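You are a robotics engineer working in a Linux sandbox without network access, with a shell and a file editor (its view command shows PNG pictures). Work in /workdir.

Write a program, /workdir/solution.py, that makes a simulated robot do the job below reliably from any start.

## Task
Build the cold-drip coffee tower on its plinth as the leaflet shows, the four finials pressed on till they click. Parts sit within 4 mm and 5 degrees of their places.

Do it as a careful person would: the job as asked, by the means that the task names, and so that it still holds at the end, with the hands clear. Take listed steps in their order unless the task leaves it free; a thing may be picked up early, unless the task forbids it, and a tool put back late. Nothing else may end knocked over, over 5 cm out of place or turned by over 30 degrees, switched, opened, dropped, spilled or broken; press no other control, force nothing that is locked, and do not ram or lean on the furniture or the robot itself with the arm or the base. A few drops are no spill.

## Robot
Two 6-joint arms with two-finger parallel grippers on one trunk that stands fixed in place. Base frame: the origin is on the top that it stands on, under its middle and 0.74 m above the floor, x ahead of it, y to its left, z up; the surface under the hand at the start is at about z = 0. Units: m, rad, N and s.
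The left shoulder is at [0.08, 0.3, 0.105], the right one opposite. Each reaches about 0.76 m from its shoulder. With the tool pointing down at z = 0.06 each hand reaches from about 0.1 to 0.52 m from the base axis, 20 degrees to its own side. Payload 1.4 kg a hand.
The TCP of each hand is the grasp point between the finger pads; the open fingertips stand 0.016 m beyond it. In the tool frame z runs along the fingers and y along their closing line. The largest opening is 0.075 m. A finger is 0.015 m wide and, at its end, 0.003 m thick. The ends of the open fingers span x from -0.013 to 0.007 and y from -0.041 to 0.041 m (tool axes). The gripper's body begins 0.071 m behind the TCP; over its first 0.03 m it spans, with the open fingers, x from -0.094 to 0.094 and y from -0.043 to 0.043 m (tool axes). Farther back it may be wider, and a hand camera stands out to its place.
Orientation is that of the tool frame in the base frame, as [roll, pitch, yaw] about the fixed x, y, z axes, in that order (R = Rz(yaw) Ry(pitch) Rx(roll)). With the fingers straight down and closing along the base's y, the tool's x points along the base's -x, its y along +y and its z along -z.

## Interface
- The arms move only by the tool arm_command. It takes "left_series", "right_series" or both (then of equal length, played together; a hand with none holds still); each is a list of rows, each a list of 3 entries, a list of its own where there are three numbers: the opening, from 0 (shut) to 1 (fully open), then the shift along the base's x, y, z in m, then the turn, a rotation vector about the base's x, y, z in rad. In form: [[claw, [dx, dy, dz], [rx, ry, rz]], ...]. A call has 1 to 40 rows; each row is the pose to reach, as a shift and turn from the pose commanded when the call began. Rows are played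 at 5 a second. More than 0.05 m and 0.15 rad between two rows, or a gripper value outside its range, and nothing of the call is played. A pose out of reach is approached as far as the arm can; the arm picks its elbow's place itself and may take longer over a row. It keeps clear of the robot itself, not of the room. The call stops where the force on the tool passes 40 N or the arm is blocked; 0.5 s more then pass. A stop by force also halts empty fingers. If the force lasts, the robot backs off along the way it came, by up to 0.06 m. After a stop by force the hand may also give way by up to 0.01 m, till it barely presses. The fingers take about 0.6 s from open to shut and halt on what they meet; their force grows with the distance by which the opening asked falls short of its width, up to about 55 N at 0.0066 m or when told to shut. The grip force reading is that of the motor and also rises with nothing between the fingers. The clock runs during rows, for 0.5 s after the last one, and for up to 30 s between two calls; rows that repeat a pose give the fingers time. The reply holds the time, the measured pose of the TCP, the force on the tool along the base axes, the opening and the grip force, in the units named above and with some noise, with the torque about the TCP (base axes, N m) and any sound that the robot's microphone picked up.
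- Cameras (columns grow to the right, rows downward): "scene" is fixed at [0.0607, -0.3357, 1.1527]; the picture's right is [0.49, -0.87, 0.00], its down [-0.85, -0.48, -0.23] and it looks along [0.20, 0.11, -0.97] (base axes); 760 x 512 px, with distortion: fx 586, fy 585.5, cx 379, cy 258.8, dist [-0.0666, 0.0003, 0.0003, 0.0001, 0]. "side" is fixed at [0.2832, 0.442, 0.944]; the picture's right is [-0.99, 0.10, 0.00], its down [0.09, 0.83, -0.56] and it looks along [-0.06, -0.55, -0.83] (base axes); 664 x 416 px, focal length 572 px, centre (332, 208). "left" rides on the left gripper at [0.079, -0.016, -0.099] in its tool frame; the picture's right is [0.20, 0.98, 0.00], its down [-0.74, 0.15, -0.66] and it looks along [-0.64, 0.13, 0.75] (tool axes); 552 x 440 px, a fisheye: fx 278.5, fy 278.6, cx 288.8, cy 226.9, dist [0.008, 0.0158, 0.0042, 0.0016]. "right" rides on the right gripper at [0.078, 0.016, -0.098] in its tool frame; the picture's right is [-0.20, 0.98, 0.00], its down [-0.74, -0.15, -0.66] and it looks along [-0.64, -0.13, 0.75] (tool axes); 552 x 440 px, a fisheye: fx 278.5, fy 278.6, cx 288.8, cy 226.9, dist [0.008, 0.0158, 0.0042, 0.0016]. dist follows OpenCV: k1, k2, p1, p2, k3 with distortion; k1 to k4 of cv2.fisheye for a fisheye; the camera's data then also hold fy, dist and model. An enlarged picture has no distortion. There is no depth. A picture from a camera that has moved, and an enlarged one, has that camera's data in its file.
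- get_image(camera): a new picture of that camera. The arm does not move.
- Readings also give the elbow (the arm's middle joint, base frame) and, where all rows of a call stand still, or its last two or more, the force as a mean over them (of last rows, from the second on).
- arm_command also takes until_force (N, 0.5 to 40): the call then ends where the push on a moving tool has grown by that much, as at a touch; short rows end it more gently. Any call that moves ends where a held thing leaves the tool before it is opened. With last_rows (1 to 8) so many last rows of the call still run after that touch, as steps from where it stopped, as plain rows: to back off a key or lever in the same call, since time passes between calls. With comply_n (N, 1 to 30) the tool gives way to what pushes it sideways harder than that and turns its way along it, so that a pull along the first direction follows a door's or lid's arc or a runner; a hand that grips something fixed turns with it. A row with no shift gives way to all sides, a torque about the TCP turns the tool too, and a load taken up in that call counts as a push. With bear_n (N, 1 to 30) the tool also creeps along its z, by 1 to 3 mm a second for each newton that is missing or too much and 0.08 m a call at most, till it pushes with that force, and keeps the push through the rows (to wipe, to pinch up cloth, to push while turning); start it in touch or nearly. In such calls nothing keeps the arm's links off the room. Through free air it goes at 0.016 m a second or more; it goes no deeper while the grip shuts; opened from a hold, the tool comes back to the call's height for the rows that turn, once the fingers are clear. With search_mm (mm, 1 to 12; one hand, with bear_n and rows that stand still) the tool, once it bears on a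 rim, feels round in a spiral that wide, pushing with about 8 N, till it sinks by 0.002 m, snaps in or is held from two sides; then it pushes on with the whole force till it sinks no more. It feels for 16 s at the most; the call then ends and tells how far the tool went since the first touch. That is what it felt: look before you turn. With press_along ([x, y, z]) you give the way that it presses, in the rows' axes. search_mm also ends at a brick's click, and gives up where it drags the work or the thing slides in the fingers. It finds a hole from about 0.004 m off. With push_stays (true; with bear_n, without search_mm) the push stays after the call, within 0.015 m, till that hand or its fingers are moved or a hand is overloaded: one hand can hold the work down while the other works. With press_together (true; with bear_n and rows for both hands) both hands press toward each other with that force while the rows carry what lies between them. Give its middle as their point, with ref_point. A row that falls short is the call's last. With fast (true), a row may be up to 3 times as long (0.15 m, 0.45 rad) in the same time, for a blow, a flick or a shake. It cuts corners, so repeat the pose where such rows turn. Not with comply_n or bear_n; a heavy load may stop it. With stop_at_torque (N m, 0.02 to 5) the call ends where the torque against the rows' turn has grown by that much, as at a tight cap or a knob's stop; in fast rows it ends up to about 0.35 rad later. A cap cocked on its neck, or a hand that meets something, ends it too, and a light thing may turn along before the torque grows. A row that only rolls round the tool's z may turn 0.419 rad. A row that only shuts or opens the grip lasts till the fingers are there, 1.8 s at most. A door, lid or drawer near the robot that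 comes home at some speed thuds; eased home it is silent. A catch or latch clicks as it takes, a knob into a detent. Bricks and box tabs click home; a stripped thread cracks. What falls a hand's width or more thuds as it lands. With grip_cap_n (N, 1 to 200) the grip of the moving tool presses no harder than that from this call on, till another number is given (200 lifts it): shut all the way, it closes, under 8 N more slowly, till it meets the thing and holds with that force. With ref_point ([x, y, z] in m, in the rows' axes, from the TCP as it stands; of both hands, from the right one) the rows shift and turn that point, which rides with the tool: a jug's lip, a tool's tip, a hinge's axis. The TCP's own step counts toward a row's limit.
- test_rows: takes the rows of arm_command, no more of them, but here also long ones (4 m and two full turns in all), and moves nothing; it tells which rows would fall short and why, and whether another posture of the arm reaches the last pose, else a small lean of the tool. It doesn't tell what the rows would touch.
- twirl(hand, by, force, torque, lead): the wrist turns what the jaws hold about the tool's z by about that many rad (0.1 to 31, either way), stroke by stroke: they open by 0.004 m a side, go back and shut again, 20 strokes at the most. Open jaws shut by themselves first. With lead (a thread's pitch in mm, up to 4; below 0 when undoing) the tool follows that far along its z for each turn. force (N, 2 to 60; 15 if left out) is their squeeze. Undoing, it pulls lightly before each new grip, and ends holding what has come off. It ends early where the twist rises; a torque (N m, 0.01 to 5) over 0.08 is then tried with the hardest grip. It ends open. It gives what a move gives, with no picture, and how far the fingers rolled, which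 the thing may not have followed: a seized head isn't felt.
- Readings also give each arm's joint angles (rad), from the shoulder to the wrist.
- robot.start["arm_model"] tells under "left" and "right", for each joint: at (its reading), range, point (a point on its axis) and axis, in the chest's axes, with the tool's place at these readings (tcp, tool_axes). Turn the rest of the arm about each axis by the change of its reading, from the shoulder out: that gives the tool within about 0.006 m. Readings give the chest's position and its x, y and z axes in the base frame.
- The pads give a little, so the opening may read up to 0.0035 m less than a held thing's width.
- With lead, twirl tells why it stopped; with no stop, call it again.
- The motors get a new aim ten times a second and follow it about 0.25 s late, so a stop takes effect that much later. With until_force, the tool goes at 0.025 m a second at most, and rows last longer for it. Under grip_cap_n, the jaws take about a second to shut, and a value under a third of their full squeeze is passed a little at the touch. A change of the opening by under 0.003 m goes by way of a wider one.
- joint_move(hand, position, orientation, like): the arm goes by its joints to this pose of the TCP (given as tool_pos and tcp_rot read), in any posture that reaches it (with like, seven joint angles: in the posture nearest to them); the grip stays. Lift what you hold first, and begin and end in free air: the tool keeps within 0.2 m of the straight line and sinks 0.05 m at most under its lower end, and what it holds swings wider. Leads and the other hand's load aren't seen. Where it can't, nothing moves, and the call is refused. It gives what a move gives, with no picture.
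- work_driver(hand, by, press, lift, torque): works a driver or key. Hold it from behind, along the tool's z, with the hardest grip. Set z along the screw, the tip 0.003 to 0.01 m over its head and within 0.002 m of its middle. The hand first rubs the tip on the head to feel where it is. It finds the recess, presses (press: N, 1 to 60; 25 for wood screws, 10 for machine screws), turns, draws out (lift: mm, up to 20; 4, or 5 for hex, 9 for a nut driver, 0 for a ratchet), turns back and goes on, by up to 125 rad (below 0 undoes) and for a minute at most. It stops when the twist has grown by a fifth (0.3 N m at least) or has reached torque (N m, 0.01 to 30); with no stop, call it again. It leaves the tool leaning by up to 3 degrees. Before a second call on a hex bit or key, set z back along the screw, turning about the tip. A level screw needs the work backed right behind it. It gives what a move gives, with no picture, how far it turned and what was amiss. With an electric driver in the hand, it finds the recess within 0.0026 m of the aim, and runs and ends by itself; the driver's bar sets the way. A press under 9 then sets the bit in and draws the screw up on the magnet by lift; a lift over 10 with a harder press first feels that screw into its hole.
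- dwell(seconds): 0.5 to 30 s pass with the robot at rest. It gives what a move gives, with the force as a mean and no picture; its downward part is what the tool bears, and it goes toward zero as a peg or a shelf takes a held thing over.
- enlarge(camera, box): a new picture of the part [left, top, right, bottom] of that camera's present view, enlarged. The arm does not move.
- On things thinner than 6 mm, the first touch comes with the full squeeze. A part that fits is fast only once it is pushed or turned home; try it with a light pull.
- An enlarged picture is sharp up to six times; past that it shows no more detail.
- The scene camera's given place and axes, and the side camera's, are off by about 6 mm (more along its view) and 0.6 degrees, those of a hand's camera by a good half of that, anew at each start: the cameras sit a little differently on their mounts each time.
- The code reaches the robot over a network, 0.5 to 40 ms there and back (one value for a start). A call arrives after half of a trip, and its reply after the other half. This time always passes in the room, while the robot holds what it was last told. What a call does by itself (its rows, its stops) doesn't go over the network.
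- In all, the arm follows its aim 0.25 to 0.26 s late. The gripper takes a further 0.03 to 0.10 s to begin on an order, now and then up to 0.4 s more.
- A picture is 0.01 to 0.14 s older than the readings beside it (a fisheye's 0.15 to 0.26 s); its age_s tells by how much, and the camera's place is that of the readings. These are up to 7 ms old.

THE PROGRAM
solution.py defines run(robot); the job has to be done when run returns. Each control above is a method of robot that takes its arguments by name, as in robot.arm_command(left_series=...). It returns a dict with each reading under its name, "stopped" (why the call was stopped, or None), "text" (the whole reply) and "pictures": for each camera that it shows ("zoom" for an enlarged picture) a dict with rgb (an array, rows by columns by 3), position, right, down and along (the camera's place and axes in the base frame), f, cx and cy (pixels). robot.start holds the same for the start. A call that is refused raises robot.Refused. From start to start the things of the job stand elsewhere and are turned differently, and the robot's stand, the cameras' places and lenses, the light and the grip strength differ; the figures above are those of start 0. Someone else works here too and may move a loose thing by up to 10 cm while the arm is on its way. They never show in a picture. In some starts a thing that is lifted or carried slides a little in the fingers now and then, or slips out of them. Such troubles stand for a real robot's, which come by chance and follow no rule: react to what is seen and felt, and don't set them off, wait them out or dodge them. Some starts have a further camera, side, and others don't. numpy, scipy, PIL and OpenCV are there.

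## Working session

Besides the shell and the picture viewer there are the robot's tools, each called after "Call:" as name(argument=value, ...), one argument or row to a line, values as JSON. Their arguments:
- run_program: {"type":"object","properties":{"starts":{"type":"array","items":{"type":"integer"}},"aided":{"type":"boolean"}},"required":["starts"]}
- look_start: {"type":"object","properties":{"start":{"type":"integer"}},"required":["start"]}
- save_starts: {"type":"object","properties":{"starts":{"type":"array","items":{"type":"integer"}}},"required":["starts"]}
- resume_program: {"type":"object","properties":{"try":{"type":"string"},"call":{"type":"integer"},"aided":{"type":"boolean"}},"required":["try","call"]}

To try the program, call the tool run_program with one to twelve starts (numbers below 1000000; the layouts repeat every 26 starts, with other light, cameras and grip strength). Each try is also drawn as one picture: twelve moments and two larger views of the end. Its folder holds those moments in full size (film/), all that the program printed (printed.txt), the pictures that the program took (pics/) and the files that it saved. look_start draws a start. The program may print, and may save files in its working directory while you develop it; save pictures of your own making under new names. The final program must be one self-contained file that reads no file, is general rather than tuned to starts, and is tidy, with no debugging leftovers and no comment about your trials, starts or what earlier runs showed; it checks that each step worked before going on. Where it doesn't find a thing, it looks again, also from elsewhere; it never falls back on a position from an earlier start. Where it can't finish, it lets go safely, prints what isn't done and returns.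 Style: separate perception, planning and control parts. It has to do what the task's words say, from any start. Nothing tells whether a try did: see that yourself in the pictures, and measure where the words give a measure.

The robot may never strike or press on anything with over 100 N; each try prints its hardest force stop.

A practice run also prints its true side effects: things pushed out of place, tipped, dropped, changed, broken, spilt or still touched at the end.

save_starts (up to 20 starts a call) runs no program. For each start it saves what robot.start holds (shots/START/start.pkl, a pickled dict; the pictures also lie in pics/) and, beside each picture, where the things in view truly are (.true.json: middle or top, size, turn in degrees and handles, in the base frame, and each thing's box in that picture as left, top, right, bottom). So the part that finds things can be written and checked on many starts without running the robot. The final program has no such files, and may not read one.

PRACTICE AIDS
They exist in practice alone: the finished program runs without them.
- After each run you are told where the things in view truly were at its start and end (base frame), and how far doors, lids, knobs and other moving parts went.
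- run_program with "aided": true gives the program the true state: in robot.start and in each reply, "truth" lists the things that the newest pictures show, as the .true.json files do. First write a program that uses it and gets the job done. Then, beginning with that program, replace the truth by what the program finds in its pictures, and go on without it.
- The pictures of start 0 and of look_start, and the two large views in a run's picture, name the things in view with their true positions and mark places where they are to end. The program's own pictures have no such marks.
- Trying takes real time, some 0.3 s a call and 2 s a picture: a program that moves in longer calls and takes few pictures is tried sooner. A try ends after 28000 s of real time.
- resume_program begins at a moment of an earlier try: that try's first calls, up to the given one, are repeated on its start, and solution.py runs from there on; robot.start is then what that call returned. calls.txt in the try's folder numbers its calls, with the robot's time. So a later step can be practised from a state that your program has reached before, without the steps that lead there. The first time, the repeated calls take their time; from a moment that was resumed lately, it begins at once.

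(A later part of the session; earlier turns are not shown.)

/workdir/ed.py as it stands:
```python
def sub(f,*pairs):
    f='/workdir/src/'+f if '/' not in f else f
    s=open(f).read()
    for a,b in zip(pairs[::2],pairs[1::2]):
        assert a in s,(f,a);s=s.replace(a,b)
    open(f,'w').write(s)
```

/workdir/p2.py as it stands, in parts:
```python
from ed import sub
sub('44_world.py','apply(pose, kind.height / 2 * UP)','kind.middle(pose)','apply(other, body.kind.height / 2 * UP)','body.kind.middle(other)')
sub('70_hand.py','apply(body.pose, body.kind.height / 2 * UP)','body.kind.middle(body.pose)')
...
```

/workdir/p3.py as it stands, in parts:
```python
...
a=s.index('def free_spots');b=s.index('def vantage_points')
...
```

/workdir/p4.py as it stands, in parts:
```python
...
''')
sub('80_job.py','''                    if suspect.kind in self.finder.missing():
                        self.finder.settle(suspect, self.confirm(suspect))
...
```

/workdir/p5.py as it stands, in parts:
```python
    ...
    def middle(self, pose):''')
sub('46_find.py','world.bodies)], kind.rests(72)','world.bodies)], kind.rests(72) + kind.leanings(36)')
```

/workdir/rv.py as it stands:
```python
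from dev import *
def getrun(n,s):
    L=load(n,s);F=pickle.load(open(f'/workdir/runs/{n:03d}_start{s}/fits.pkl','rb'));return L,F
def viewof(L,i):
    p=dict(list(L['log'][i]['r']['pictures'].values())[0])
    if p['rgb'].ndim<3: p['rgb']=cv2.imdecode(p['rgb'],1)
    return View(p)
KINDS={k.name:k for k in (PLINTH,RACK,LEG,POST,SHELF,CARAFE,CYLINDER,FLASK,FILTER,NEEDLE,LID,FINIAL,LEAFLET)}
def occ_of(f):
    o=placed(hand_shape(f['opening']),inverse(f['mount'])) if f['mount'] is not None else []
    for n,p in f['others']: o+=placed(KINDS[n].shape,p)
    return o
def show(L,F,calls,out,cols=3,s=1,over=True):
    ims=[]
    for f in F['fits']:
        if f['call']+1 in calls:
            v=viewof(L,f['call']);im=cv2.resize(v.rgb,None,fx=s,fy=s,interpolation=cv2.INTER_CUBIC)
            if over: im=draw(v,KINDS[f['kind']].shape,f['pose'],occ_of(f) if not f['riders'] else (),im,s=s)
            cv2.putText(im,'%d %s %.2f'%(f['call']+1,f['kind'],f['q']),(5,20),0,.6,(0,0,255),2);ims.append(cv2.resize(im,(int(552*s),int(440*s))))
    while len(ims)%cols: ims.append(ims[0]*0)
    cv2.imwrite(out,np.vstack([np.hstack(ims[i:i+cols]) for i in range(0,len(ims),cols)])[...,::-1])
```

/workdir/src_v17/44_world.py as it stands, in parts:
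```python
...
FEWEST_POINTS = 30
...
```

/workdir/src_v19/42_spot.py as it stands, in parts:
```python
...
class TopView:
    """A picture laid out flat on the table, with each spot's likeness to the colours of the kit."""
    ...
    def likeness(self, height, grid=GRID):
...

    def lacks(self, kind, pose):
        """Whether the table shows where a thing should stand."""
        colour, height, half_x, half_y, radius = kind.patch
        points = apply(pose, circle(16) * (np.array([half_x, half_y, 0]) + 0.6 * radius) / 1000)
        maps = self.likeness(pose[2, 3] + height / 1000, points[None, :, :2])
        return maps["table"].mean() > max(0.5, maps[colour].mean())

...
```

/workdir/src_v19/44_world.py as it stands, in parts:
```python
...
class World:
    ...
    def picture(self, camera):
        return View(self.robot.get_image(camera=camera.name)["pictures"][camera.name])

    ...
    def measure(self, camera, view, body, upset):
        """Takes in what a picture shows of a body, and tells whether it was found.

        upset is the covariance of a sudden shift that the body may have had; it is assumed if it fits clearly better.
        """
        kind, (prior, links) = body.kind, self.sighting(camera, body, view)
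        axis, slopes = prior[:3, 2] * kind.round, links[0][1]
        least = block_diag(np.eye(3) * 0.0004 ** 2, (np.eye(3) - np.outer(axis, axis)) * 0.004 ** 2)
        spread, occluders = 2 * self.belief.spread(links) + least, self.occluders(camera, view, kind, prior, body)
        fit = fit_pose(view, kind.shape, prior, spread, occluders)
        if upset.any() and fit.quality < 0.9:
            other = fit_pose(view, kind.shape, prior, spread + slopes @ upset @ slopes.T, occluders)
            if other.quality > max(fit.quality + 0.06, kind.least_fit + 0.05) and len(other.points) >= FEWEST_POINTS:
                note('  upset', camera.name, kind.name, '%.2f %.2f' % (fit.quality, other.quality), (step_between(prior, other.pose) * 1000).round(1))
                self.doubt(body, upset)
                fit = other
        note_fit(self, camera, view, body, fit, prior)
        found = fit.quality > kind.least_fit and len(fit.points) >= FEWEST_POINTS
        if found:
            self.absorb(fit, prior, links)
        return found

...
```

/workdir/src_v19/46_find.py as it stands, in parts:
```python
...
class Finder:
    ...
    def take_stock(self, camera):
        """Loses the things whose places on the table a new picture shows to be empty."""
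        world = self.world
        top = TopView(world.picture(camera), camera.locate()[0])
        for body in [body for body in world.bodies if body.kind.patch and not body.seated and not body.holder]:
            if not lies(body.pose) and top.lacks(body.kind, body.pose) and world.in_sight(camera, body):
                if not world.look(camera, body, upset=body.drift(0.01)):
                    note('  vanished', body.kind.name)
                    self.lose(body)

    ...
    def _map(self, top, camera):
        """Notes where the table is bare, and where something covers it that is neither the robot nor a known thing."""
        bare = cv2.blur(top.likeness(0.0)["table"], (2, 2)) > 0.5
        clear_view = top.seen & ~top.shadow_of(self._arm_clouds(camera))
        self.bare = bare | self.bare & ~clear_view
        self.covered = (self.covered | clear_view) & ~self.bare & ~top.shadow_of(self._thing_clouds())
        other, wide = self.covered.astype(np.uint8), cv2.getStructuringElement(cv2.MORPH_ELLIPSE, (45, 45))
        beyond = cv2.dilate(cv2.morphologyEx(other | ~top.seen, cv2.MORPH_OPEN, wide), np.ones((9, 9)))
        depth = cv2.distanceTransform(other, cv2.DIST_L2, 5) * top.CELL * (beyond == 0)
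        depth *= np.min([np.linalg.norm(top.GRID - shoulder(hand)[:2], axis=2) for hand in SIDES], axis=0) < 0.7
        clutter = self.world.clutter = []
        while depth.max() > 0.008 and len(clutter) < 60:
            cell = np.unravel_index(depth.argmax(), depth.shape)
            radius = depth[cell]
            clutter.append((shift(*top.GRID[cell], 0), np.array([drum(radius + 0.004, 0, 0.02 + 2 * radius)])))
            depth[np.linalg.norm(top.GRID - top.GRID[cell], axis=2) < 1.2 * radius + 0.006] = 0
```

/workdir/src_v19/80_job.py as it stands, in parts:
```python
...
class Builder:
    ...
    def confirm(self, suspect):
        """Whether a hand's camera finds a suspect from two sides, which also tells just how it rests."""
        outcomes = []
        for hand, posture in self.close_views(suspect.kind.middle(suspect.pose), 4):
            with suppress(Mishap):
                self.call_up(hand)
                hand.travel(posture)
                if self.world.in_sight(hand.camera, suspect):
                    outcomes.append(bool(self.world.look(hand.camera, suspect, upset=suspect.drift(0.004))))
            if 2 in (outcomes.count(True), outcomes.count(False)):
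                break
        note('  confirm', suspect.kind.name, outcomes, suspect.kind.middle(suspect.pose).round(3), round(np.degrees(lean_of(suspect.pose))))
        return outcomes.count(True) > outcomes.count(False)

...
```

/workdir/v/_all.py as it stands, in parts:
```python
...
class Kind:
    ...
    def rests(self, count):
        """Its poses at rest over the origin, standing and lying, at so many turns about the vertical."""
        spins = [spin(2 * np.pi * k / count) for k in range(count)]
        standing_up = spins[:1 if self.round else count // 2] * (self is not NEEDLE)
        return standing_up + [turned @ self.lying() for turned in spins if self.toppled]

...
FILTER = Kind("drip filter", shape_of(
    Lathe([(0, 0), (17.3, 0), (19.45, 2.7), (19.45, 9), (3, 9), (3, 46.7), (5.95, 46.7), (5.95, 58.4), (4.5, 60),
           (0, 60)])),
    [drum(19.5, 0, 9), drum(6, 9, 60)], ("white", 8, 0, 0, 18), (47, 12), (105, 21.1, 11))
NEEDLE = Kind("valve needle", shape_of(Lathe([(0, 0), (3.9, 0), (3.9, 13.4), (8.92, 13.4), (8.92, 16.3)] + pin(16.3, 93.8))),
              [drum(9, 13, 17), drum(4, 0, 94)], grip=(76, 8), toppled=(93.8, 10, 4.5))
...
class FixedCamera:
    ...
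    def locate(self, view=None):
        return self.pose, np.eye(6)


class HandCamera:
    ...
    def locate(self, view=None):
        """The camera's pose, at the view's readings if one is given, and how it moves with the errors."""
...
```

```bash
cd /workdir && awk '$1>=507 && $1<=545' runs/019_start120/notes.txt | cut -c1-125 | head -46; grep -E "entered|before" runs/019_start120/notes.txt | awk '$1>=414 && $1<=633' | cut -c1-110 | head -34 | awk 'NR%1==0' | grep entered | cut -c1-40 | tr '\n' ';'; python - <<'E'
from rv import *
L,F=getrun(19,120)
print([(f['call']+1,f['cam'],f['kind']) for f in F['fits'] if 510<=f['call']<=522])
cs=[f['call']+1 for f in F['fits'] if 510<=f['call']<=530 and f['kind']=='plinth'][:3]
show(L,F,cs,'v/a.png',cols=3)
E
```

```text
507     see le wooden leg* 0.80 124 [0.6 0.1 0.2] [-4. -4.  1.]
509     see le wooden leg* 0.84 153 [-0.2 -0.1  0. ] [-2.  2.  0.]
513     see le wooden leg* 0.85 231 [ 0.3  0.  -0.3] [ 5.  0. -0.]
514     see le plinth 0.72 740 [-1.5 -0.5 -0.2] [ 2.  0. -1.]
516     see le wooden leg* 0.83 232 [-0.2 -0.1  0. ] [-1.  2.  0.]
517     see le plinth 0.71 729 [ 0.4  0.1 -0.8] [ 1. -4.  0.]
518     see si plinth 0.66 288 [ 0.2 -0.4 -0.8] [ 5.  3. -0.]
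518     see si wooden leg* 0.79 190 [ 0.7 -0.4 -0.9] [ 0. -6. -0.]
518   second view True
519    settle 2.9 [-1.4  0.7 -7.   5.7  0.8 -4. ]
520    settle 2.7 [ -1.2   0.8  -6.5   5.1  -1.5 -10.5]
521    settle 2.2 [ -1.6   0.6  -4.5  -0.4  -4.4 -18.6]
522    settle 2.1 [ -1.5   0.4  -4.2  -3.6  -6.8 -29.1]
523    settle 3.9 [ -3.   -2.    2.9 -27.2 -10.4 -44.3]
524    settle 3.5 [ -2.5  -2.    3.2 -26.2 -11.7 -44. ]
525    settle 2.6 [ -1.1  -2.2   2.9 -21.  -15.1 -42.1]
526    settle 2.9 [ -1.4  -2.4   2.5 -17.3 -19.  -67.2]
527    settle 2.4 [   1.3   -0.2   -3.6    6.   -24.3 -103.1]
527   before belief-truth held [ 2.8 -5.  -1. ] support [nan nan nan]
528   entered 6.1 [   0.9   -0.2   -6.1    7.5  -22.1 -103.6]
530     see le wooden leg* 0.84 232 [-0.1  0.2  0.2] [ 1. -0. -0.]
531     see le plinth 0.68 701 [-0.5 -1.5 -0.7] [-2. -5. -1.]
532     see si plinth 0.63 254 [-0.1  0.4 -0.1] [7. 1. 1.]
532     see si wooden leg* 0.79 195 [ 0.4 -0.2 -0.5] [ 1. -9.  0.]
532   second view True
533    settle 5.2 [ -2.2  -4.5  -1.2 -10.1   4.6  -3.5]
534    settle 5.1 [ -1.6  -4.9   0.7 -16.3  -2.1   0.6]
535    settle 4.9 [ -1.2  -4.9   1.4 -16.1  -3.2   2.6]
536    settle 3.4 [ -1.2  -3.2   0.6 -10.7  -4.8   8. ]
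537    settle 2.8 [ -0.6  -2.8   0.7  -7.4 -11.5 -25.1]
538    settle 3.2 [ -0.2  -3.2   0.5  -5.9 -16.1 -45.5]
539    settle 1.9 [ -1.3  -1.1  -0.3   4.9 -18.2 -76.5]
540    settle 1.6 [  -1.2   -0.7    0.1    5.2  -19.9 -103.2]
541    settle 1.4 [  -1.1   -0.2   -0.1    7.2  -21.8 -126.5]
541   before belief-truth held [ 1.9 -5.  -0.4] support [nan nan nan]
542   entered -0.7 [  -2.    -1.7    0.7   -1.4  -19.9 -126.9]
544     see le wooden leg* 0.82 232 [0.2 0.  0.1] [ 1. -1.  0.]
545     see le plinth 0.65 624 [-0.5 -0.7 -0.5] [-2. -6. -2.]
442   entered -2.4 [  0.4   0.4   2.4 -1;452   entered -2.2 [ -0.1   0.3   2.2   ;463   entered -2.3 [  0.4   0.5   2.3 -1;472   entered -0.6 [ -0.3   0.4   0.6  -;481   entered -5.8 [ -0.7   0.8   5.8  -;528   entered 6.1 [   0.9   -0.2   -6.1 ;542   entered -0.7 [  -2.    -1.7    0.7;556   entered -0.6 [ -0.2  -4.6   0.6  1;570   entered 6.7 [ -1.7   4.6  -6.7  39;584   entered -0.3 [  0.8  -4.5   0.3  -;592   entered -0.0 [ -1.1  -1.    0.  -1;606   entered 3.1 [ -1.9  -1.1  -3.1  -7;620   entered 3.9 [ -1.4   1.2  -3.9   5;632   entered -0.4 [ -1.4  -1.7   0.4  -;[(513, 'left', 'wooden leg'), (514, 'left', 'plinth'), (516, 'left', 'wooden leg'), (517, 'left', 'plinth'), (518, 'side', 'plinth'), (518, 'side', 'wooden leg')]
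```

View /workdir/v/a.png

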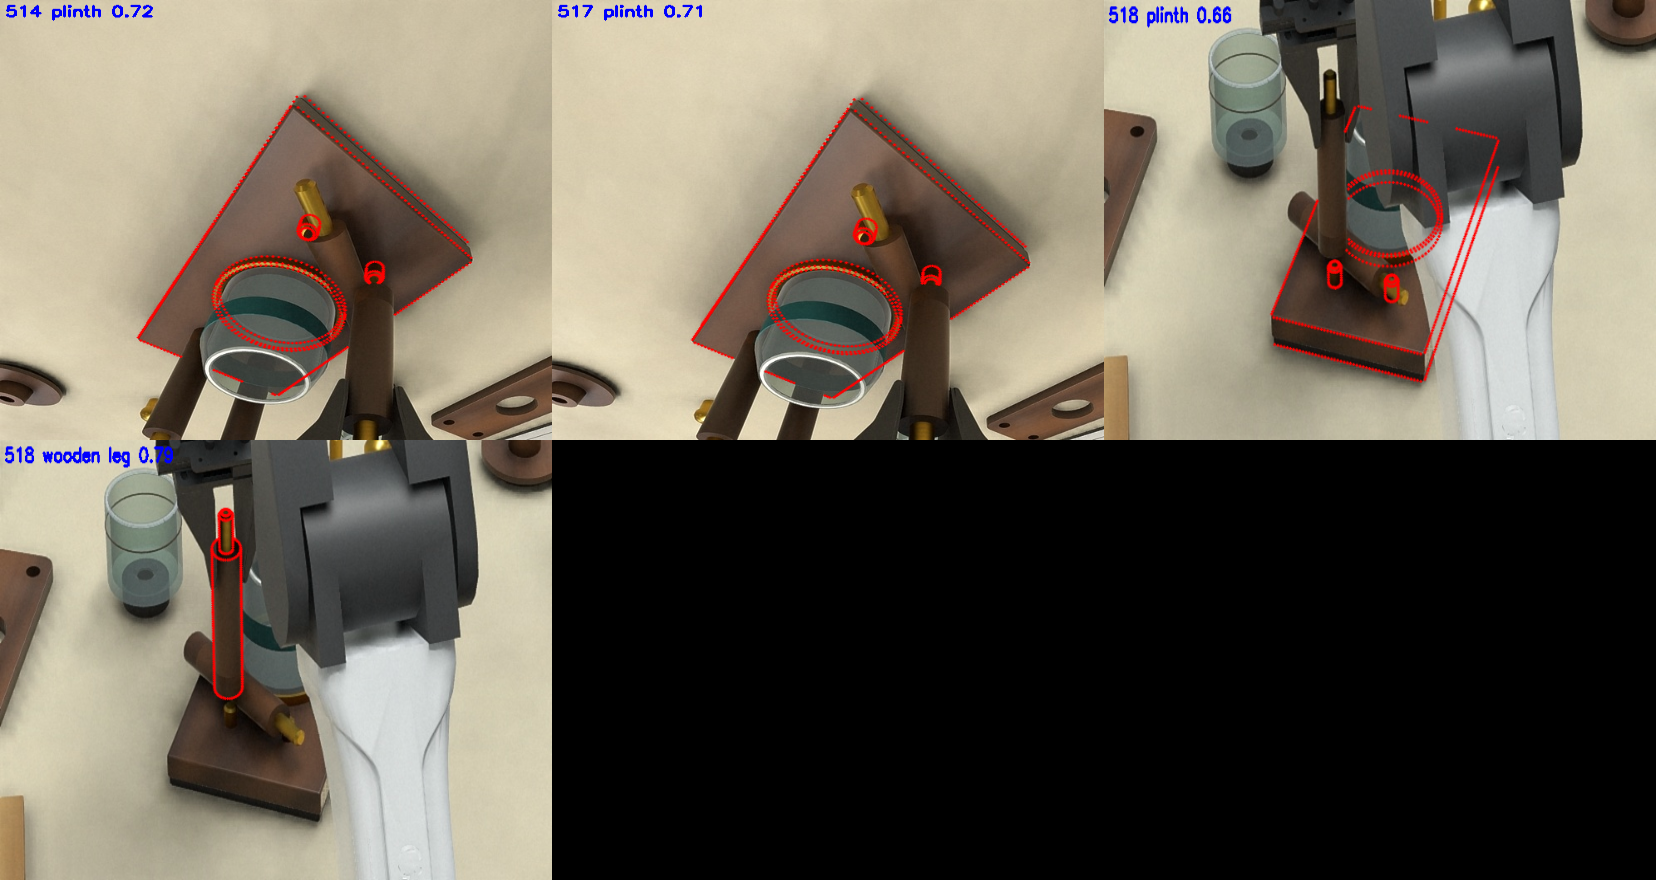

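```bash
cd /workdir && for s in 96 103; do grep -B7 -A3 "drip filter is not seen" runs/019_start$s/notes.txt | cut -c1-120 | head -14; echo; done; grep -B5 -A2 "held up on its way" runs/019_start98/notes.txt | cut -c1-120; echo;  grep -B6 -A2 "rack is not where" runs/019_start99/notes.txt | cut -c1-120 | head -12; echo; grep -B3 -A2 -E "no free path" runs/019_start103/notes.txt | cut -c1-160 | head; grep -B3 -A1 -E "fell short" runs/019_start97/notes.txt | cut -c1-160 | head -6
```

```text
471   down [  1.5  -0.1 -26.1   5.9  -4.4  -1.3] [1.7, 2.6, 1.5]
472   down [  0.7   0.1 -17.4  -1.   -0.9  -1.7] [1.8, 2.2, 1.6]
473   down [ 0.6  0.3 -6.3  2.6 -3.4  0.9] [0.3, 3.0, 1.2]
474   down [ 0.2 -0.2  0.5 -5.3  0.6 -0.5] [1.3, 3.2, 2.8]
476     see ri drip filter* 0.47 230 [ 0.3 -0.3  0.1] [-4. -5.  0.]
477     see ri drip filter* 0.47 230 [ 0.3 -0.2  0.1] [-5. -4.  0.]
478     see ri drip filter* 0.49 232 [ 0.3 -0.1  0. ] [-6. -4.  0.]
478 MISHAP the drip filter is not seen in the fingers
488     see ri drip filter* 0.77 230 [ 0.4 -0.3  0.2] [-4. -8.  1.]
489     see ri shelf 0.75 339 [-0.2 -1.4  1.5] [ -3. -10.  -9.]
491     see ri drip filter* 0.75 230 [ 0.1 -0.2  0.1] [-2. -4.  0.]

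462   down [ -0.1  -0.3 -24.9   7.5  -4.5  -3.5] [1.1, 3.1, 1.2]
463   down [ -0.3   0.2 -15.1   6.8  -4.2   2.3] [1.6, 3.6, 1.5]
464   down [-0.   0.4 -6.   6.6 -5.2 -1. ] [1.5, 3.2, 0.9]
465   down [-0.6 -1.2  0.1 -0.6  0.   0. ] [0.9, 3.3, 0.9]
467     see ri drip filter* 0.49 251 [-0.2 -0.7  0.3] [-7. -3.  1.]
468     see ri drip filter* 0.46 251 [-0.2 -0.8  0.4] [-8. -5.  1.]
469     see ri drip filter* 0.46 252 [ 0.  -0.6  0. ] [-8. -7.  1.]
469 MISHAP the drip filter is not seen in the fingers
479     see ri drip filter* 0.81 251 [-0.1 -0.8  0.2] [-8. -3.  1.]
480     see ri shelf 0.73 318 [ 0.9 -1.   0.2] [-6.  7. -4.]
482     see ri drip filter* 0.82 252 [-0.1 -0.3  0.2] [-2. -3.  0.]

1069     see si shelf 0.75 283 [ 0.8  0.3 -0.4] [-2.  0.  3.]
1069     see si water flask 0.76 720 [ 0.3  0.4 -0.3] [-5.  1. -0.]
1069     see si valve needle* 0.13 257 [-2.6  2.1  1. ] [ -7. -24.   1.]
1069   second view False
1070    settle 12.7 [  -3.    -3.   -23.8 -114.8 -196.3   14.2]
1070 MISHAP the hand is held up on its way
1073 MISHAP the valve needle sits in the fingers so that it cannot be put there
1083   upset right valve needle 0.49 0.66 [ -1.2  -9.3 -10.6 143.7 -53.1   1.4]

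667     see le brass post 0.82 268 [ 0.3 -0.1 -0.3] [-2.  4. -0.]
667   placed [True, True] [0.2 0.6 0.3] 0.2
668     see ri brass post 0.85 271 [-0.1  0.5  0.6] [ 3. -1.  0.]
671 STEP brass post right 0.93 48 0.014 True 
674     see ri rack 0.97 29 [-0.4  0.9  0.2] [2. 0. 1.]
675     see ri rack 0.97 29 [-0.4  0.9  0.2] [2. 0. 1.]
675 MISHAP the rack is not where it was
692 survey scene {}
696     see le plinth 0.65 592 [-4.1  1.9 -1.8] [ 5.  4. -7.]

803   placed [True, True] [-0.4 -0.2  0.6] 0.4
804     see le finial 0.92 88 [-0.7  0.   0.8] [-1. -1. -0.]
807 STEP finial left 0.67 36 0.019 True 
807 MISHAP there is no free path
813 STEP finial left 0.67 36 0.019 True 
816 MISHAP there is no free path
821 STEP finial left 0.67 36 0.019 True 
827     see le finial 0.97 89 [ 0.7 -2.  -0.1] [-7. -1.  0.]
579   test right hand would fall short: row 12, 13, 14 (row 12: the arm would meet the other arm; short by 0.003 m and 0.0 rad; no clear posture reaches the las
579   barred right [ 1.34  0.64  1.48  0.03 -0.24 -0.16]
581 STEP drip filter right 0.21 56 0.012 True 
583 MISHAP the arm fell short of its aim
589 STEP drip filter right 0.21 56 0.012 True 
--
```

```bash
cd /workdir && awk '$1>=1052 && $1<=1110' runs/019_start98/notes.txt | cut -c1-120 | head -60; awk '$1>=800 && $1<=822' runs/019_start103/notes.txt | cut -c1-200 | head -12; sed -n '808,821p' runs/019_start103/calls.txt | cut -c1-100
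```

```text
1052     see ri valve needle* 0.78 186 [ 1.4  0.3 -0.5] [-1. -3.  1.]
1054     see ri valve needle* 0.77 214 [-0.3  0.3  0.1] [0. 6. 0.]
1058     see ri valve needle* 0.76 214 [ 0.1  0.2 -0. ] [ 3.  0. -0.]
1059     see ri water flask 0.62 290 [ 1.7  0.3 -0.5] [ 0. -2.  0.]
1060     see le shelf 0.77 258 [ 0.2 -0.8 -0.1] [-1. -0.  2.]
1060     see le water flask 0.58 645 [-0.3  0.4  0.4] [2. 3. 0.]
1060     see le valve needle* 0.69 213 [-1.   0.1  0.6] [ 8. -2. -2.]
1060   second view True
1063     see ri valve needle* 0.43 214 [ 0.1  0.  -0. ] [2. 4. 0.]
1064     see ri valve needle* 0.46 214 [ 0.4 -0.4 -0.5] [0. 3. 0.]
1065   upset right valve needle 0.47 0.66 [  4.1  25.3   5.1 202.6 -84.1 -18.3]
1065     see ri valve needle* 0.66 165 [ 1.8 -1.4 26.1] [118. 179. -52.]
1066     see ri shelf 0.54 219 [-0.9 -0.3  0.4] [-5. -2.  1.]
1067     see ri water flask 0.51 725 [-0.4 -0.4  0.4] [4. 1. 1.]
1068     see le shelf 0.77 247 [ 0.2 -0.5 -0.1] [-1.  0.  2.]
1068     see le water flask 0.55 626 [-0.1  0.5  0.2] [0. 3. 0.]
1068     see le valve needle* 0.18 255 [ 2.1 -1.4 -1.3] [ -5. -10.  -6.]
1069     see si shelf 0.75 283 [ 0.8  0.3 -0.4] [-2.  0.  3.]
1069     see si water flask 0.76 720 [ 0.3  0.4 -0.3] [-5.  1. -0.]
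1069     see si valve needle* 0.13 257 [-2.6  2.1  1. ] [ -7. -24.   1.]
1069   second view False
1070    settle 12.7 [  -3.    -3.   -23.8 -114.8 -196.3   14.2]
1070 MISHAP the hand is held up on its way
1073 MISHAP the valve needle sits in the fingers so that it cannot be put there
1083   upset right valve needle 0.49 0.66 [ -1.2  -9.3 -10.6 143.7 -53.1   1.4]
1083     see ri valve needle* 0.66 169 [ -6.5   0.2 -12.5] [ -0. 152. -22.]
1084     see ri rack 0.76 232 [-3.2 -2.   1.1] [ 3.  7. -6.]
1086     see ri valve needle* 0.50 194 [-0.2  0.2  0.4] [  5. -13.   1.]
1087     see ri rack 0.66 270 [-1.8 -0.5  0.3] [-1.  4. -9.]
1088     see le rack 0.95 575 [-1.7  0.4  0.3] [  1.   3. -14.]
1088     see le valve needle* 0.12 269 [ 1.8  0.4 -1. ] [  5. -28.   1.]
1089     see si rack 0.72 95 [-1.1  1.8 -1.5] [ 7.  1. -4.]
1089     see si valve needle* 0.08 135 [-0.9 -0.1 -0.1] [ 1. 14. -1.]
1090     see sc rack 0.97 526 [-1.5 -1.3 -1.9] [ 0. -1. -9.]
1090     see sc valve needle* 0.25 246 [ 2.5  3.6 -1.8] [ 13. -10.  -2.]
1090   second view False
1091    settle 4.1 [ -2.9  -3.1  -6.5 -11.2  20.1 -10.7]
1092    settle 4.2 [ -2.5  -3.5  -6.7 -12.7  19.4 -12.6]
1093    settle 3.9 [ -2.9  -3.1  -5.4 -15.3  14.9  -5.9]
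1094    settle 3.3 [ -2.7  -2.3  -5.   -3.2  11.9 -11. ]
1095    settle 3.1 [ -2.7  -2.   -4.1   5.8   6.9 -14. ]
1096    settle 2.8 [ -2.5  -1.8  -3.9   8.2   4.8 -10. ]
1097    settle 2.9 [-2.5 -2.1 -3.7  0.9  3.1 -0.2]
1098    settle 2.7 [-2.2 -2.  -3.6  3.6  1.2 -1.3]
1099    settle 2.6 [-2.3 -1.8 -3.5  3.9  1.5 -0.7]
1099   before belief-truth held [ 3.   1.3 16.2] support [ 73.1 554.8   0. ]
1100   entered 3.1 [-6.  -3.5 -3.1  1.6  4.7 -2.5]
1102   upset right valve needle 0.53 0.67 [ -1.   -6.2  -5.7  91.4 -25.2  -3.7]
1102     see ri valve needle* 0.67 170 [-2.2 -0.1 -8.2] [ -8.  94. -10.]
1103     see ri rack 0.70 300 [-3.9 -1.4  0.3] [  1.  -3. -11.]
1104     see le rack 0.96 568 [-1.9 -0.3  0.2] [ -1.   7. -18.]
1104     see le valve needle* 0.11 255 [ 1.7 -0.3  0.2] [ -2. -21.   2.]
1105     see si rack 0.81 106 [-0.5  0.6 -1.2] [  7.  -0. -12.]
1105     see si valve needle* 0.09 109 [-4.5  0.1  0.2] [-6. 22.  6.]
1106     see sc rack 0.99 505 [-0.8 -1.8 -0.6] [  1.  -3. -18.]
1106     see sc valve needle* 0.27 247 [ 5.4  1.4 -0.9] [ -2. -53.  -4.]
1106   second view False
1107    settle 5.9 [  -2.1   -2.3    5.9   11.1 -100.3    8.3]
1108    settle 1.1 [  0.3   0.    1.5  -1.2 -31.    7.1]
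1109    settle 1.9 [  1.   -1.2   1.8  -0.8 -32.    4.2]
801     see le shelf 0.87 325 [ 0.2 -0.  -0.3] [-3. -3. -6.]
802     see le finial 0.93 87 [ 0.1 -0.4  0. ] [-3. -5. -0.]
803     see ri shelf 0.80 289 [-0.1 -0.3  0.1] [ 1.  0. -1.]
803     see ri brass post 0.95 147 [ 0.7  0.7 -0.7] [-6.  4.  0.]
803     see ri finial 0.72 82 [ 0.5 -0.6 -0.1] [-4. -7.  0.]
803   placed [True, True] [-0.4 -0.2  0.6] 0.4
804     see le finial 0.92 88 [-0.7  0.   0.8] [-1. -1. -0.]
807 STEP finial left 0.67 36 0.019 True 
807 MISHAP there is no free path
813 STEP finial left 0.67 36 0.019 True 
816 MISHAP there is no free path
821 STEP finial left 0.67 36 0.019 True 
808 887.0 s arm_command
809 889.3 s arm_command
810 890.6 s arm_command
811 890.6 s get_image
812 892.2 s test_rows
813 892.2 s test_rows
814 892.2 s test_rows
815 894.5 s arm_command
816 895.3 s joint_move
817 898.6 s arm_command
818 899.9 s arm_command
819 900.0 s get_image
820 901.4 s test_rows
821 901.4 s test_rows
```

```bash
cd /workdir && cat src/30_view.py | sed -n 75,188p; python - <<'E'
import glob,re,collections,numpy as np
Q=collections.defaultdict(list);P=collections.Counter()
for f in glob.glob('runs/01[69]_*/notes.txt'):
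    k=None
    for l in open(f):
        m=re.match(r'\d+ +see (\w\w) ([a-z ]+?)(\*?) ([\d.]+) (\d+)',l)
        if m and m[2] in('drip filter','valve needle','lid','carafe','coffee cylinder','water flask'): Q[m[2]+m[3]].append(float(m[4]))
        m=re.match(r'\d+ STEP ([a-z ]+) (left|right)',l)
        if m:k=m[1]
        if 'placed' in l and 'False' in l: P[k,re.search(r'\[.*?\]',l)[0]]+=1
for k,v in sorted(Q.items()): print(k,len(v),np.percentile(v,[1,5,25,50]).round(2))
print(P)
E
```

```text
        direction = np.rint(np.arctan2(normals[:, 1], normals[:, 0]) / np.pi * self.DIRECTIONS).astype(int)
        index = np.clip(pixels + 1.5, 0, np.float32(self.size + 1)).astype(np.int32)
        return self.responses(spread)[direction % self.DIRECTIONS, index[..., 1], index[..., 0]] / np.float32(255)

    def nearest_edges(self, pixels, normals, reach):
        """Distance along each normal to the likeliest edge within reach, and how clear that edge is."""
        offsets = np.arange(-np.ceil(reach) - 2, np.ceil(reach) + 2.1, 0.5)
        line = pixels[:, None] + offsets[:, None] * normals[:, None]
        along = normals[:, None, ::-1] * [1, -1]
        profile = sum(self.sample(self.image, line + k * along) for k in (-1.5, 0, 1.5)) / 3
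        strength = np.linalg.norm(profile[:, 2:] - profile[:, :-2], axis=2)
        before, peak, after = strength[:, :-2], strength[:, 1:-1], strength[:, 2:]
        offsets = offsets[2:-2]
        clear = np.clip((peak - 1.5 * self.noise) / (4 * self.noise + 0.008), 0, 1) * ((peak >= before) & (peak > after))
        best = np.argmax(clear * np.sqrt(peak) * np.exp(-2 * (offsets / reach) ** 2), axis=1)
        before, peak, after, clear = (x[np.arange(len(best)), best] for x in (before, peak, after, clear))
        return offsets[best] + 0.25 * (before - after) / np.minimum(before - 2 * peak + after, -1e-9), clear


@dataclass
class Outline:
    """The visible edges of a shape in one view, and how they move with a step of the shape's pose."""
    points: np.ndarray
    pixels: np.ndarray
    normals: np.ndarray
    motion: np.ndarray


def outline_of(view, shape, pose, occluders=()):
    """Outline of a shape whose pose is given in the camera's frame, as are those of the solids that may hide it."""
    points, tangents = [], []
    for solid, place in placed(shape, pose):
        p, t, facing = solid.outline(inverse(place)[:3, 3])
        points.append(apply(place, p[facing]))
        tangents.append(t[facing] @ place[:3, :3].T)
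    points, tangents = np.concatenate(points), np.concatenate(tangents)
    keep = view.inside(view.project(points), 3) & (points[:, 2] > 0.02)
    for solid, place in placed(shape, pose) + list(occluders):
        back = inverse(place)
        keep[keep] = ~solid.hides(apply(back, points[keep]), back[:3, 3])
    points, slopes = points[keep], view.slopes(points[keep])
    normals = unit(np.einsum("nij,nj->ni", slopes, tangents[keep]))[:, ::-1] * [1, -1]
    motion = np.concatenate([slopes, np.cross((points - pose[:3, 3])[:, None], slopes)], axis=2)
    return Outline(points, view.project(points), normals, motion)


@dataclass
class Fit:
    """A fitted pose in the camera's frame, what the picture alone tells of it, and the share of edges found."""
    pose: np.ndarray
    information: np.ndarray
    pull: np.ndarray
    quality: float
    points: np.ndarray


def search_pose(view, shape, pose, covariance, occluders=()):
    """The pose within the prior whose outline lies best on the picture's edges, by a narrowing random search."""
    random = np.random.default_rng(0)
    values, vectors = np.linalg.eigh(covariance)
    root = vectors * np.sqrt(np.maximum(values, 1e-14))
    best, scatter, count = np.zeros((1, 6)), np.eye(6), 3000
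    for _ in range(6):
        line = outline_of(view, shape, moved(pose, root @ best[0]), occluders)
        if len(line.points) < 12:
            break
        some = random.permutation(len(line.points))[:220]
        motion = (line.motion[some] @ root).astype(np.float32)
        blur = np.sqrt(np.mean(np.sum((motion @ scatter) ** 2, axis=2)))
        spread = int(2 ** np.clip(np.round(np.log2(max(blur, 1) / 2.5)), 0, 4))
        trials = np.r_[best, best[random.integers(len(best), size=count)] + random.normal(size=(count, 6)) @ scatter.T]
        pixels = line.pixels[some].astype(np.float32) + np.einsum(
            "nij,kj->kni", motion, (trials - best[0]).astype(np.float32), optimize=True)
        scores = view.support(pixels, line.normals[some], spread).mean(axis=1) - 0.002 * np.sum(trials ** 2, axis=1)
        best = trials[np.argsort(-scores)[:40]]
        if blur < 2.0:
            break
        stiffness = np.einsum("nij,nik->jk", motion, motion) / len(motion) / (0.45 * blur) ** 2
        scatter, count = np.linalg.cholesky(np.linalg.inv(stiffness + 1.5 * np.eye(6))), 1500
    return moved(pose, root @ best[0])


def sweep_pose(view, shape, poses, shifts, spread):
    """The share of edges under a shape's outline, for each of some poses (rows) with each of some shifts (columns)."""
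    middle, scores = np.mean([pose[:3, 3] for pose in poses], axis=0), np.zeros((len(poses), len(shifts)))
    anchors, slopes = np.float32(view.project(middle + shifts)), np.float32(view.slopes(middle + shifts))
    for row, pose in zip(scores, poses):
        line = outline_of(view, shape, pose)
        if len(line.points) >= FEWEST_POINTS:
            some = np.random.default_rng(0).permutation(len(line.points))[:120]
            pixels = anchors[:, None] + np.float32(line.points[some] - middle) @ np.swapaxes(slopes, 1, 2)
            row[:] = view.support(pixels, line.normals[some], spread).mean(axis=1)
    return scores


def fit_pose(view, shape, pose, covariance, occluders=()):
    """Fits the shape to the picture, given a prior pose and the covariance of a step from it."""
    prior, stiffness = pose, np.linalg.inv(covariance + 1e-12 * np.eye(6))
    view.responses(1)
    pose = search_pose(view, shape, prior, covariance, occluders)
    for reach in (5.0, 4.0, 3.0, 2.0, 2.0):
        line = outline_of(view, shape, pose, occluders)
        if len(line.points) < 12:
            return Fit(prior, np.zeros((6, 6)), np.zeros(6), 0.0, line.points)
        gaps, clear = view.nearest_edges(line.pixels, line.normals, reach)
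        rows, off, step = np.einsum("ni,nij->nj", line.normals, line.motion), step_between(prior, pose), np.zeros(6)
        for _ in range(4):
            weights = clear * np.clip(1 - ((gaps - rows @ step) / reach) ** 2, 0, 1) ** 2
            weights = weights * min(1.0, 120 / max(weights.sum(), 1))
            information, pull = rows.T @ (weights[:, None] * rows), rows.T @ (weights * gaps)
            step = np.linalg.solve(information + stiffness, pull - stiffness @ off)
        pose = moved(pose, step)
    found = (np.abs(gaps - rows @ step) < 1.2) * view.support(line.pixels, line.normals, 1).clip(0, 0.4) / 0.4
    return Fit(pose, information, pull - information @ step, float(found.mean()), line.points)
carafe 150 [0.13 0.64 0.77 0.81]
carafe* 170 [0.62 0.66 0.76 0.8 ]
coffee cylinder 246 [0.05 0.53 0.62 0.68]
coffee cylinder* 163 [0.46 0.56 0.64 0.7 ]
drip filter 133 [0.5  0.56 0.65 0.79]
drip filter* 167 [0.46 0.51 0.67 0.76]
lid 93 [0.69 0.74 0.8  0.84]
lid* 179 [0.65 0.69 0.76 0.8 ]
valve needle 212 [0.51 0.57 0.66 0.73]
valve needle* 161 [0.09 0.12 0.61 0.7 ]
water flask 374 [0.47 0.52 0.63 0.68]
water flask* 120 [0.48 0.56 0.66 0.71]
Counter({('wooden leg', '[True, False]'): 2})
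```

```bash
cd /workdir && grep -n "clear" src/20_solids.py; cat src/00_head.py final_run.py; python - <<'E'
from ed import sub
sub('44_world.py',"        found = fit.quality > kind.least_fit and len(fit.points) >= FEWEST_POINTS\n","        in_glass = kind in (FILTER, NEEDLE) and any(solid.clear for solid, _ in occluders)\n        found = fit.quality > kind.least_fit - 0.14 * in_glass and len(fit.points) >= FEWEST_POINTS\n")
sub('42_spot.py','    def lacks(self, kind, pose):','''    def bare(self):
        return cv2.blur(self.likeness(0.0)["table"], (2, 2)) > 0.5

    def lacks(self, kind, pose):''')
sub('46_find.py','''        bare = cv2.blur(top.likeness(0.0)["table"], (2, 2)) > 0.5
''','','self.bare = bare | self.bare & ~clear_view','self.bare = top.bare() | self.bare & ~clear_view',
'''        top = TopView(world.picture(camera), camera.locate()[0])
''','''        top = TopView(world.picture(camera), camera.locate()[0])
        self.bare = self.bare | top.bare()
''')
sub('80_job.py',"return outcomes.count(True) > outcomes.count(False)","return outcomes.count(True) > outcomes.count(False) or not outcomes",
'"""Whether a hand\'s camera finds a suspect from two sides, which also tells just how it rests."""','"""Whether a suspect stands up to a hand camera\'s looks from two sides, which also tell just how it rests."""')
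E
awk 'length>120 && !/note/{print FILENAME":"FNR": "$0}' src/*.py final_run.py
```

```text
6:    def __init__(self, profile, at=(0, 0), clear=False, plain=()):
9:        self.clear = clear
31:        return points, np.cross(UP, radial), below | above if convex or self.clear else below & above
44:        if self.clear:
164:    """Segments (start, vector) to the eye that begin just clear of the points' own surface."""
"""Builds the cold-drip coffee tower on its plinth, step by step as the leaflet shows."""

import itertools
from contextlib import suppress
from dataclasses import dataclass, replace

import cv2
import numpy as np
from scipy.linalg import block_diag
from scipy.sparse.csgraph import dijkstra
from scipy.spatial import ConvexHull
from scipy.spatial.transform import Rotation
def run(robot):
    builder = Builder(robot)
    try:
        builder.begin()
        builder.build()
    except Exception as trouble:
        print("The job was broken off:", trouble)
    builder.finish()
    left = [step.kind.name for step in builder.steps[1:] if not step.body]
    print("Not done: " + ", ".join(left) if left else "The tower is built.")
src/25_parts.py:81: RACK = Kind("rack", shape_of(Slab(249.8, 89.8, 0, 8.4), Lathe([(0, 8.4), (10.8, 8.4), (10.8, 22.8), (0, 22.8)], RACK_CUP)),
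src/25_parts.py:105: NEEDLE = Kind("valve needle", shape_of(Lathe([(0, 0), (3.9, 0), (3.9, 13.4), (8.92, 13.4), (8.92, 16.3)] + pin(16.3, 93.8))),
src/30_view.py:53:             xx, xy, yy = (cv2.GaussianBlur(np.sum(a * b, axis=2), (0, 0), 0.6) for a, b in ((gx, gx), (gx, gy), (gy, gy)))
src/30_view.py:88:         clear = np.clip((peak - 1.5 * self.noise) / (4 * self.noise + 0.008), 0, 1) * ((peak >= before) & (peak > after))
src/40_belief.py:92:         self.errors, self.joints, self.way, self.opening = np.zeros(66), joints_for(hand, told_tool), np.zeros(6), WIDEST
src/40_belief.py:124:         give = sum(load * self.errors[part] for load, part in zip(self._loads(joints), (self.GIVE, self.PLAY, self.LAG)))
src/42_spot.py:79:             scores.append(cv2.filter2D(inside, -1, inner - 0.6 * outer) * (0.25 + 0.75 * cv2.filter2D(around, -1, outer)))
src/44_world.py:98:         floor = block_diag(np.eye(3) + np.outer(ray, ray) * (middle @ middle) / extent ** 2, np.eye(3) * 2 / extent ** 2)
src/46_find.py:63:         """Looks closely at guesses (kind, shape, pose, covariance). Returns the best one's kind and fit, and the view."""
src/46_find.py:150:         world.clutter = [lump for lump in world.clutter if block_distances(lump[0][None, :3, 3], thing) > body.kind.radius]
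src/55_steps.py:20:         self.at, self.depth, self.rise, self.play = (np.divide(x, 1000) for x in (self.at, self.depth, self.rise, self.play))
src/55_steps.py:74:         chosen.append(joints[np.linalg.norm((joints[:, None] - chosen) * [2, 2, 2, 1, 1, 0.5], axis=2).min(axis=1).argmax()])
```

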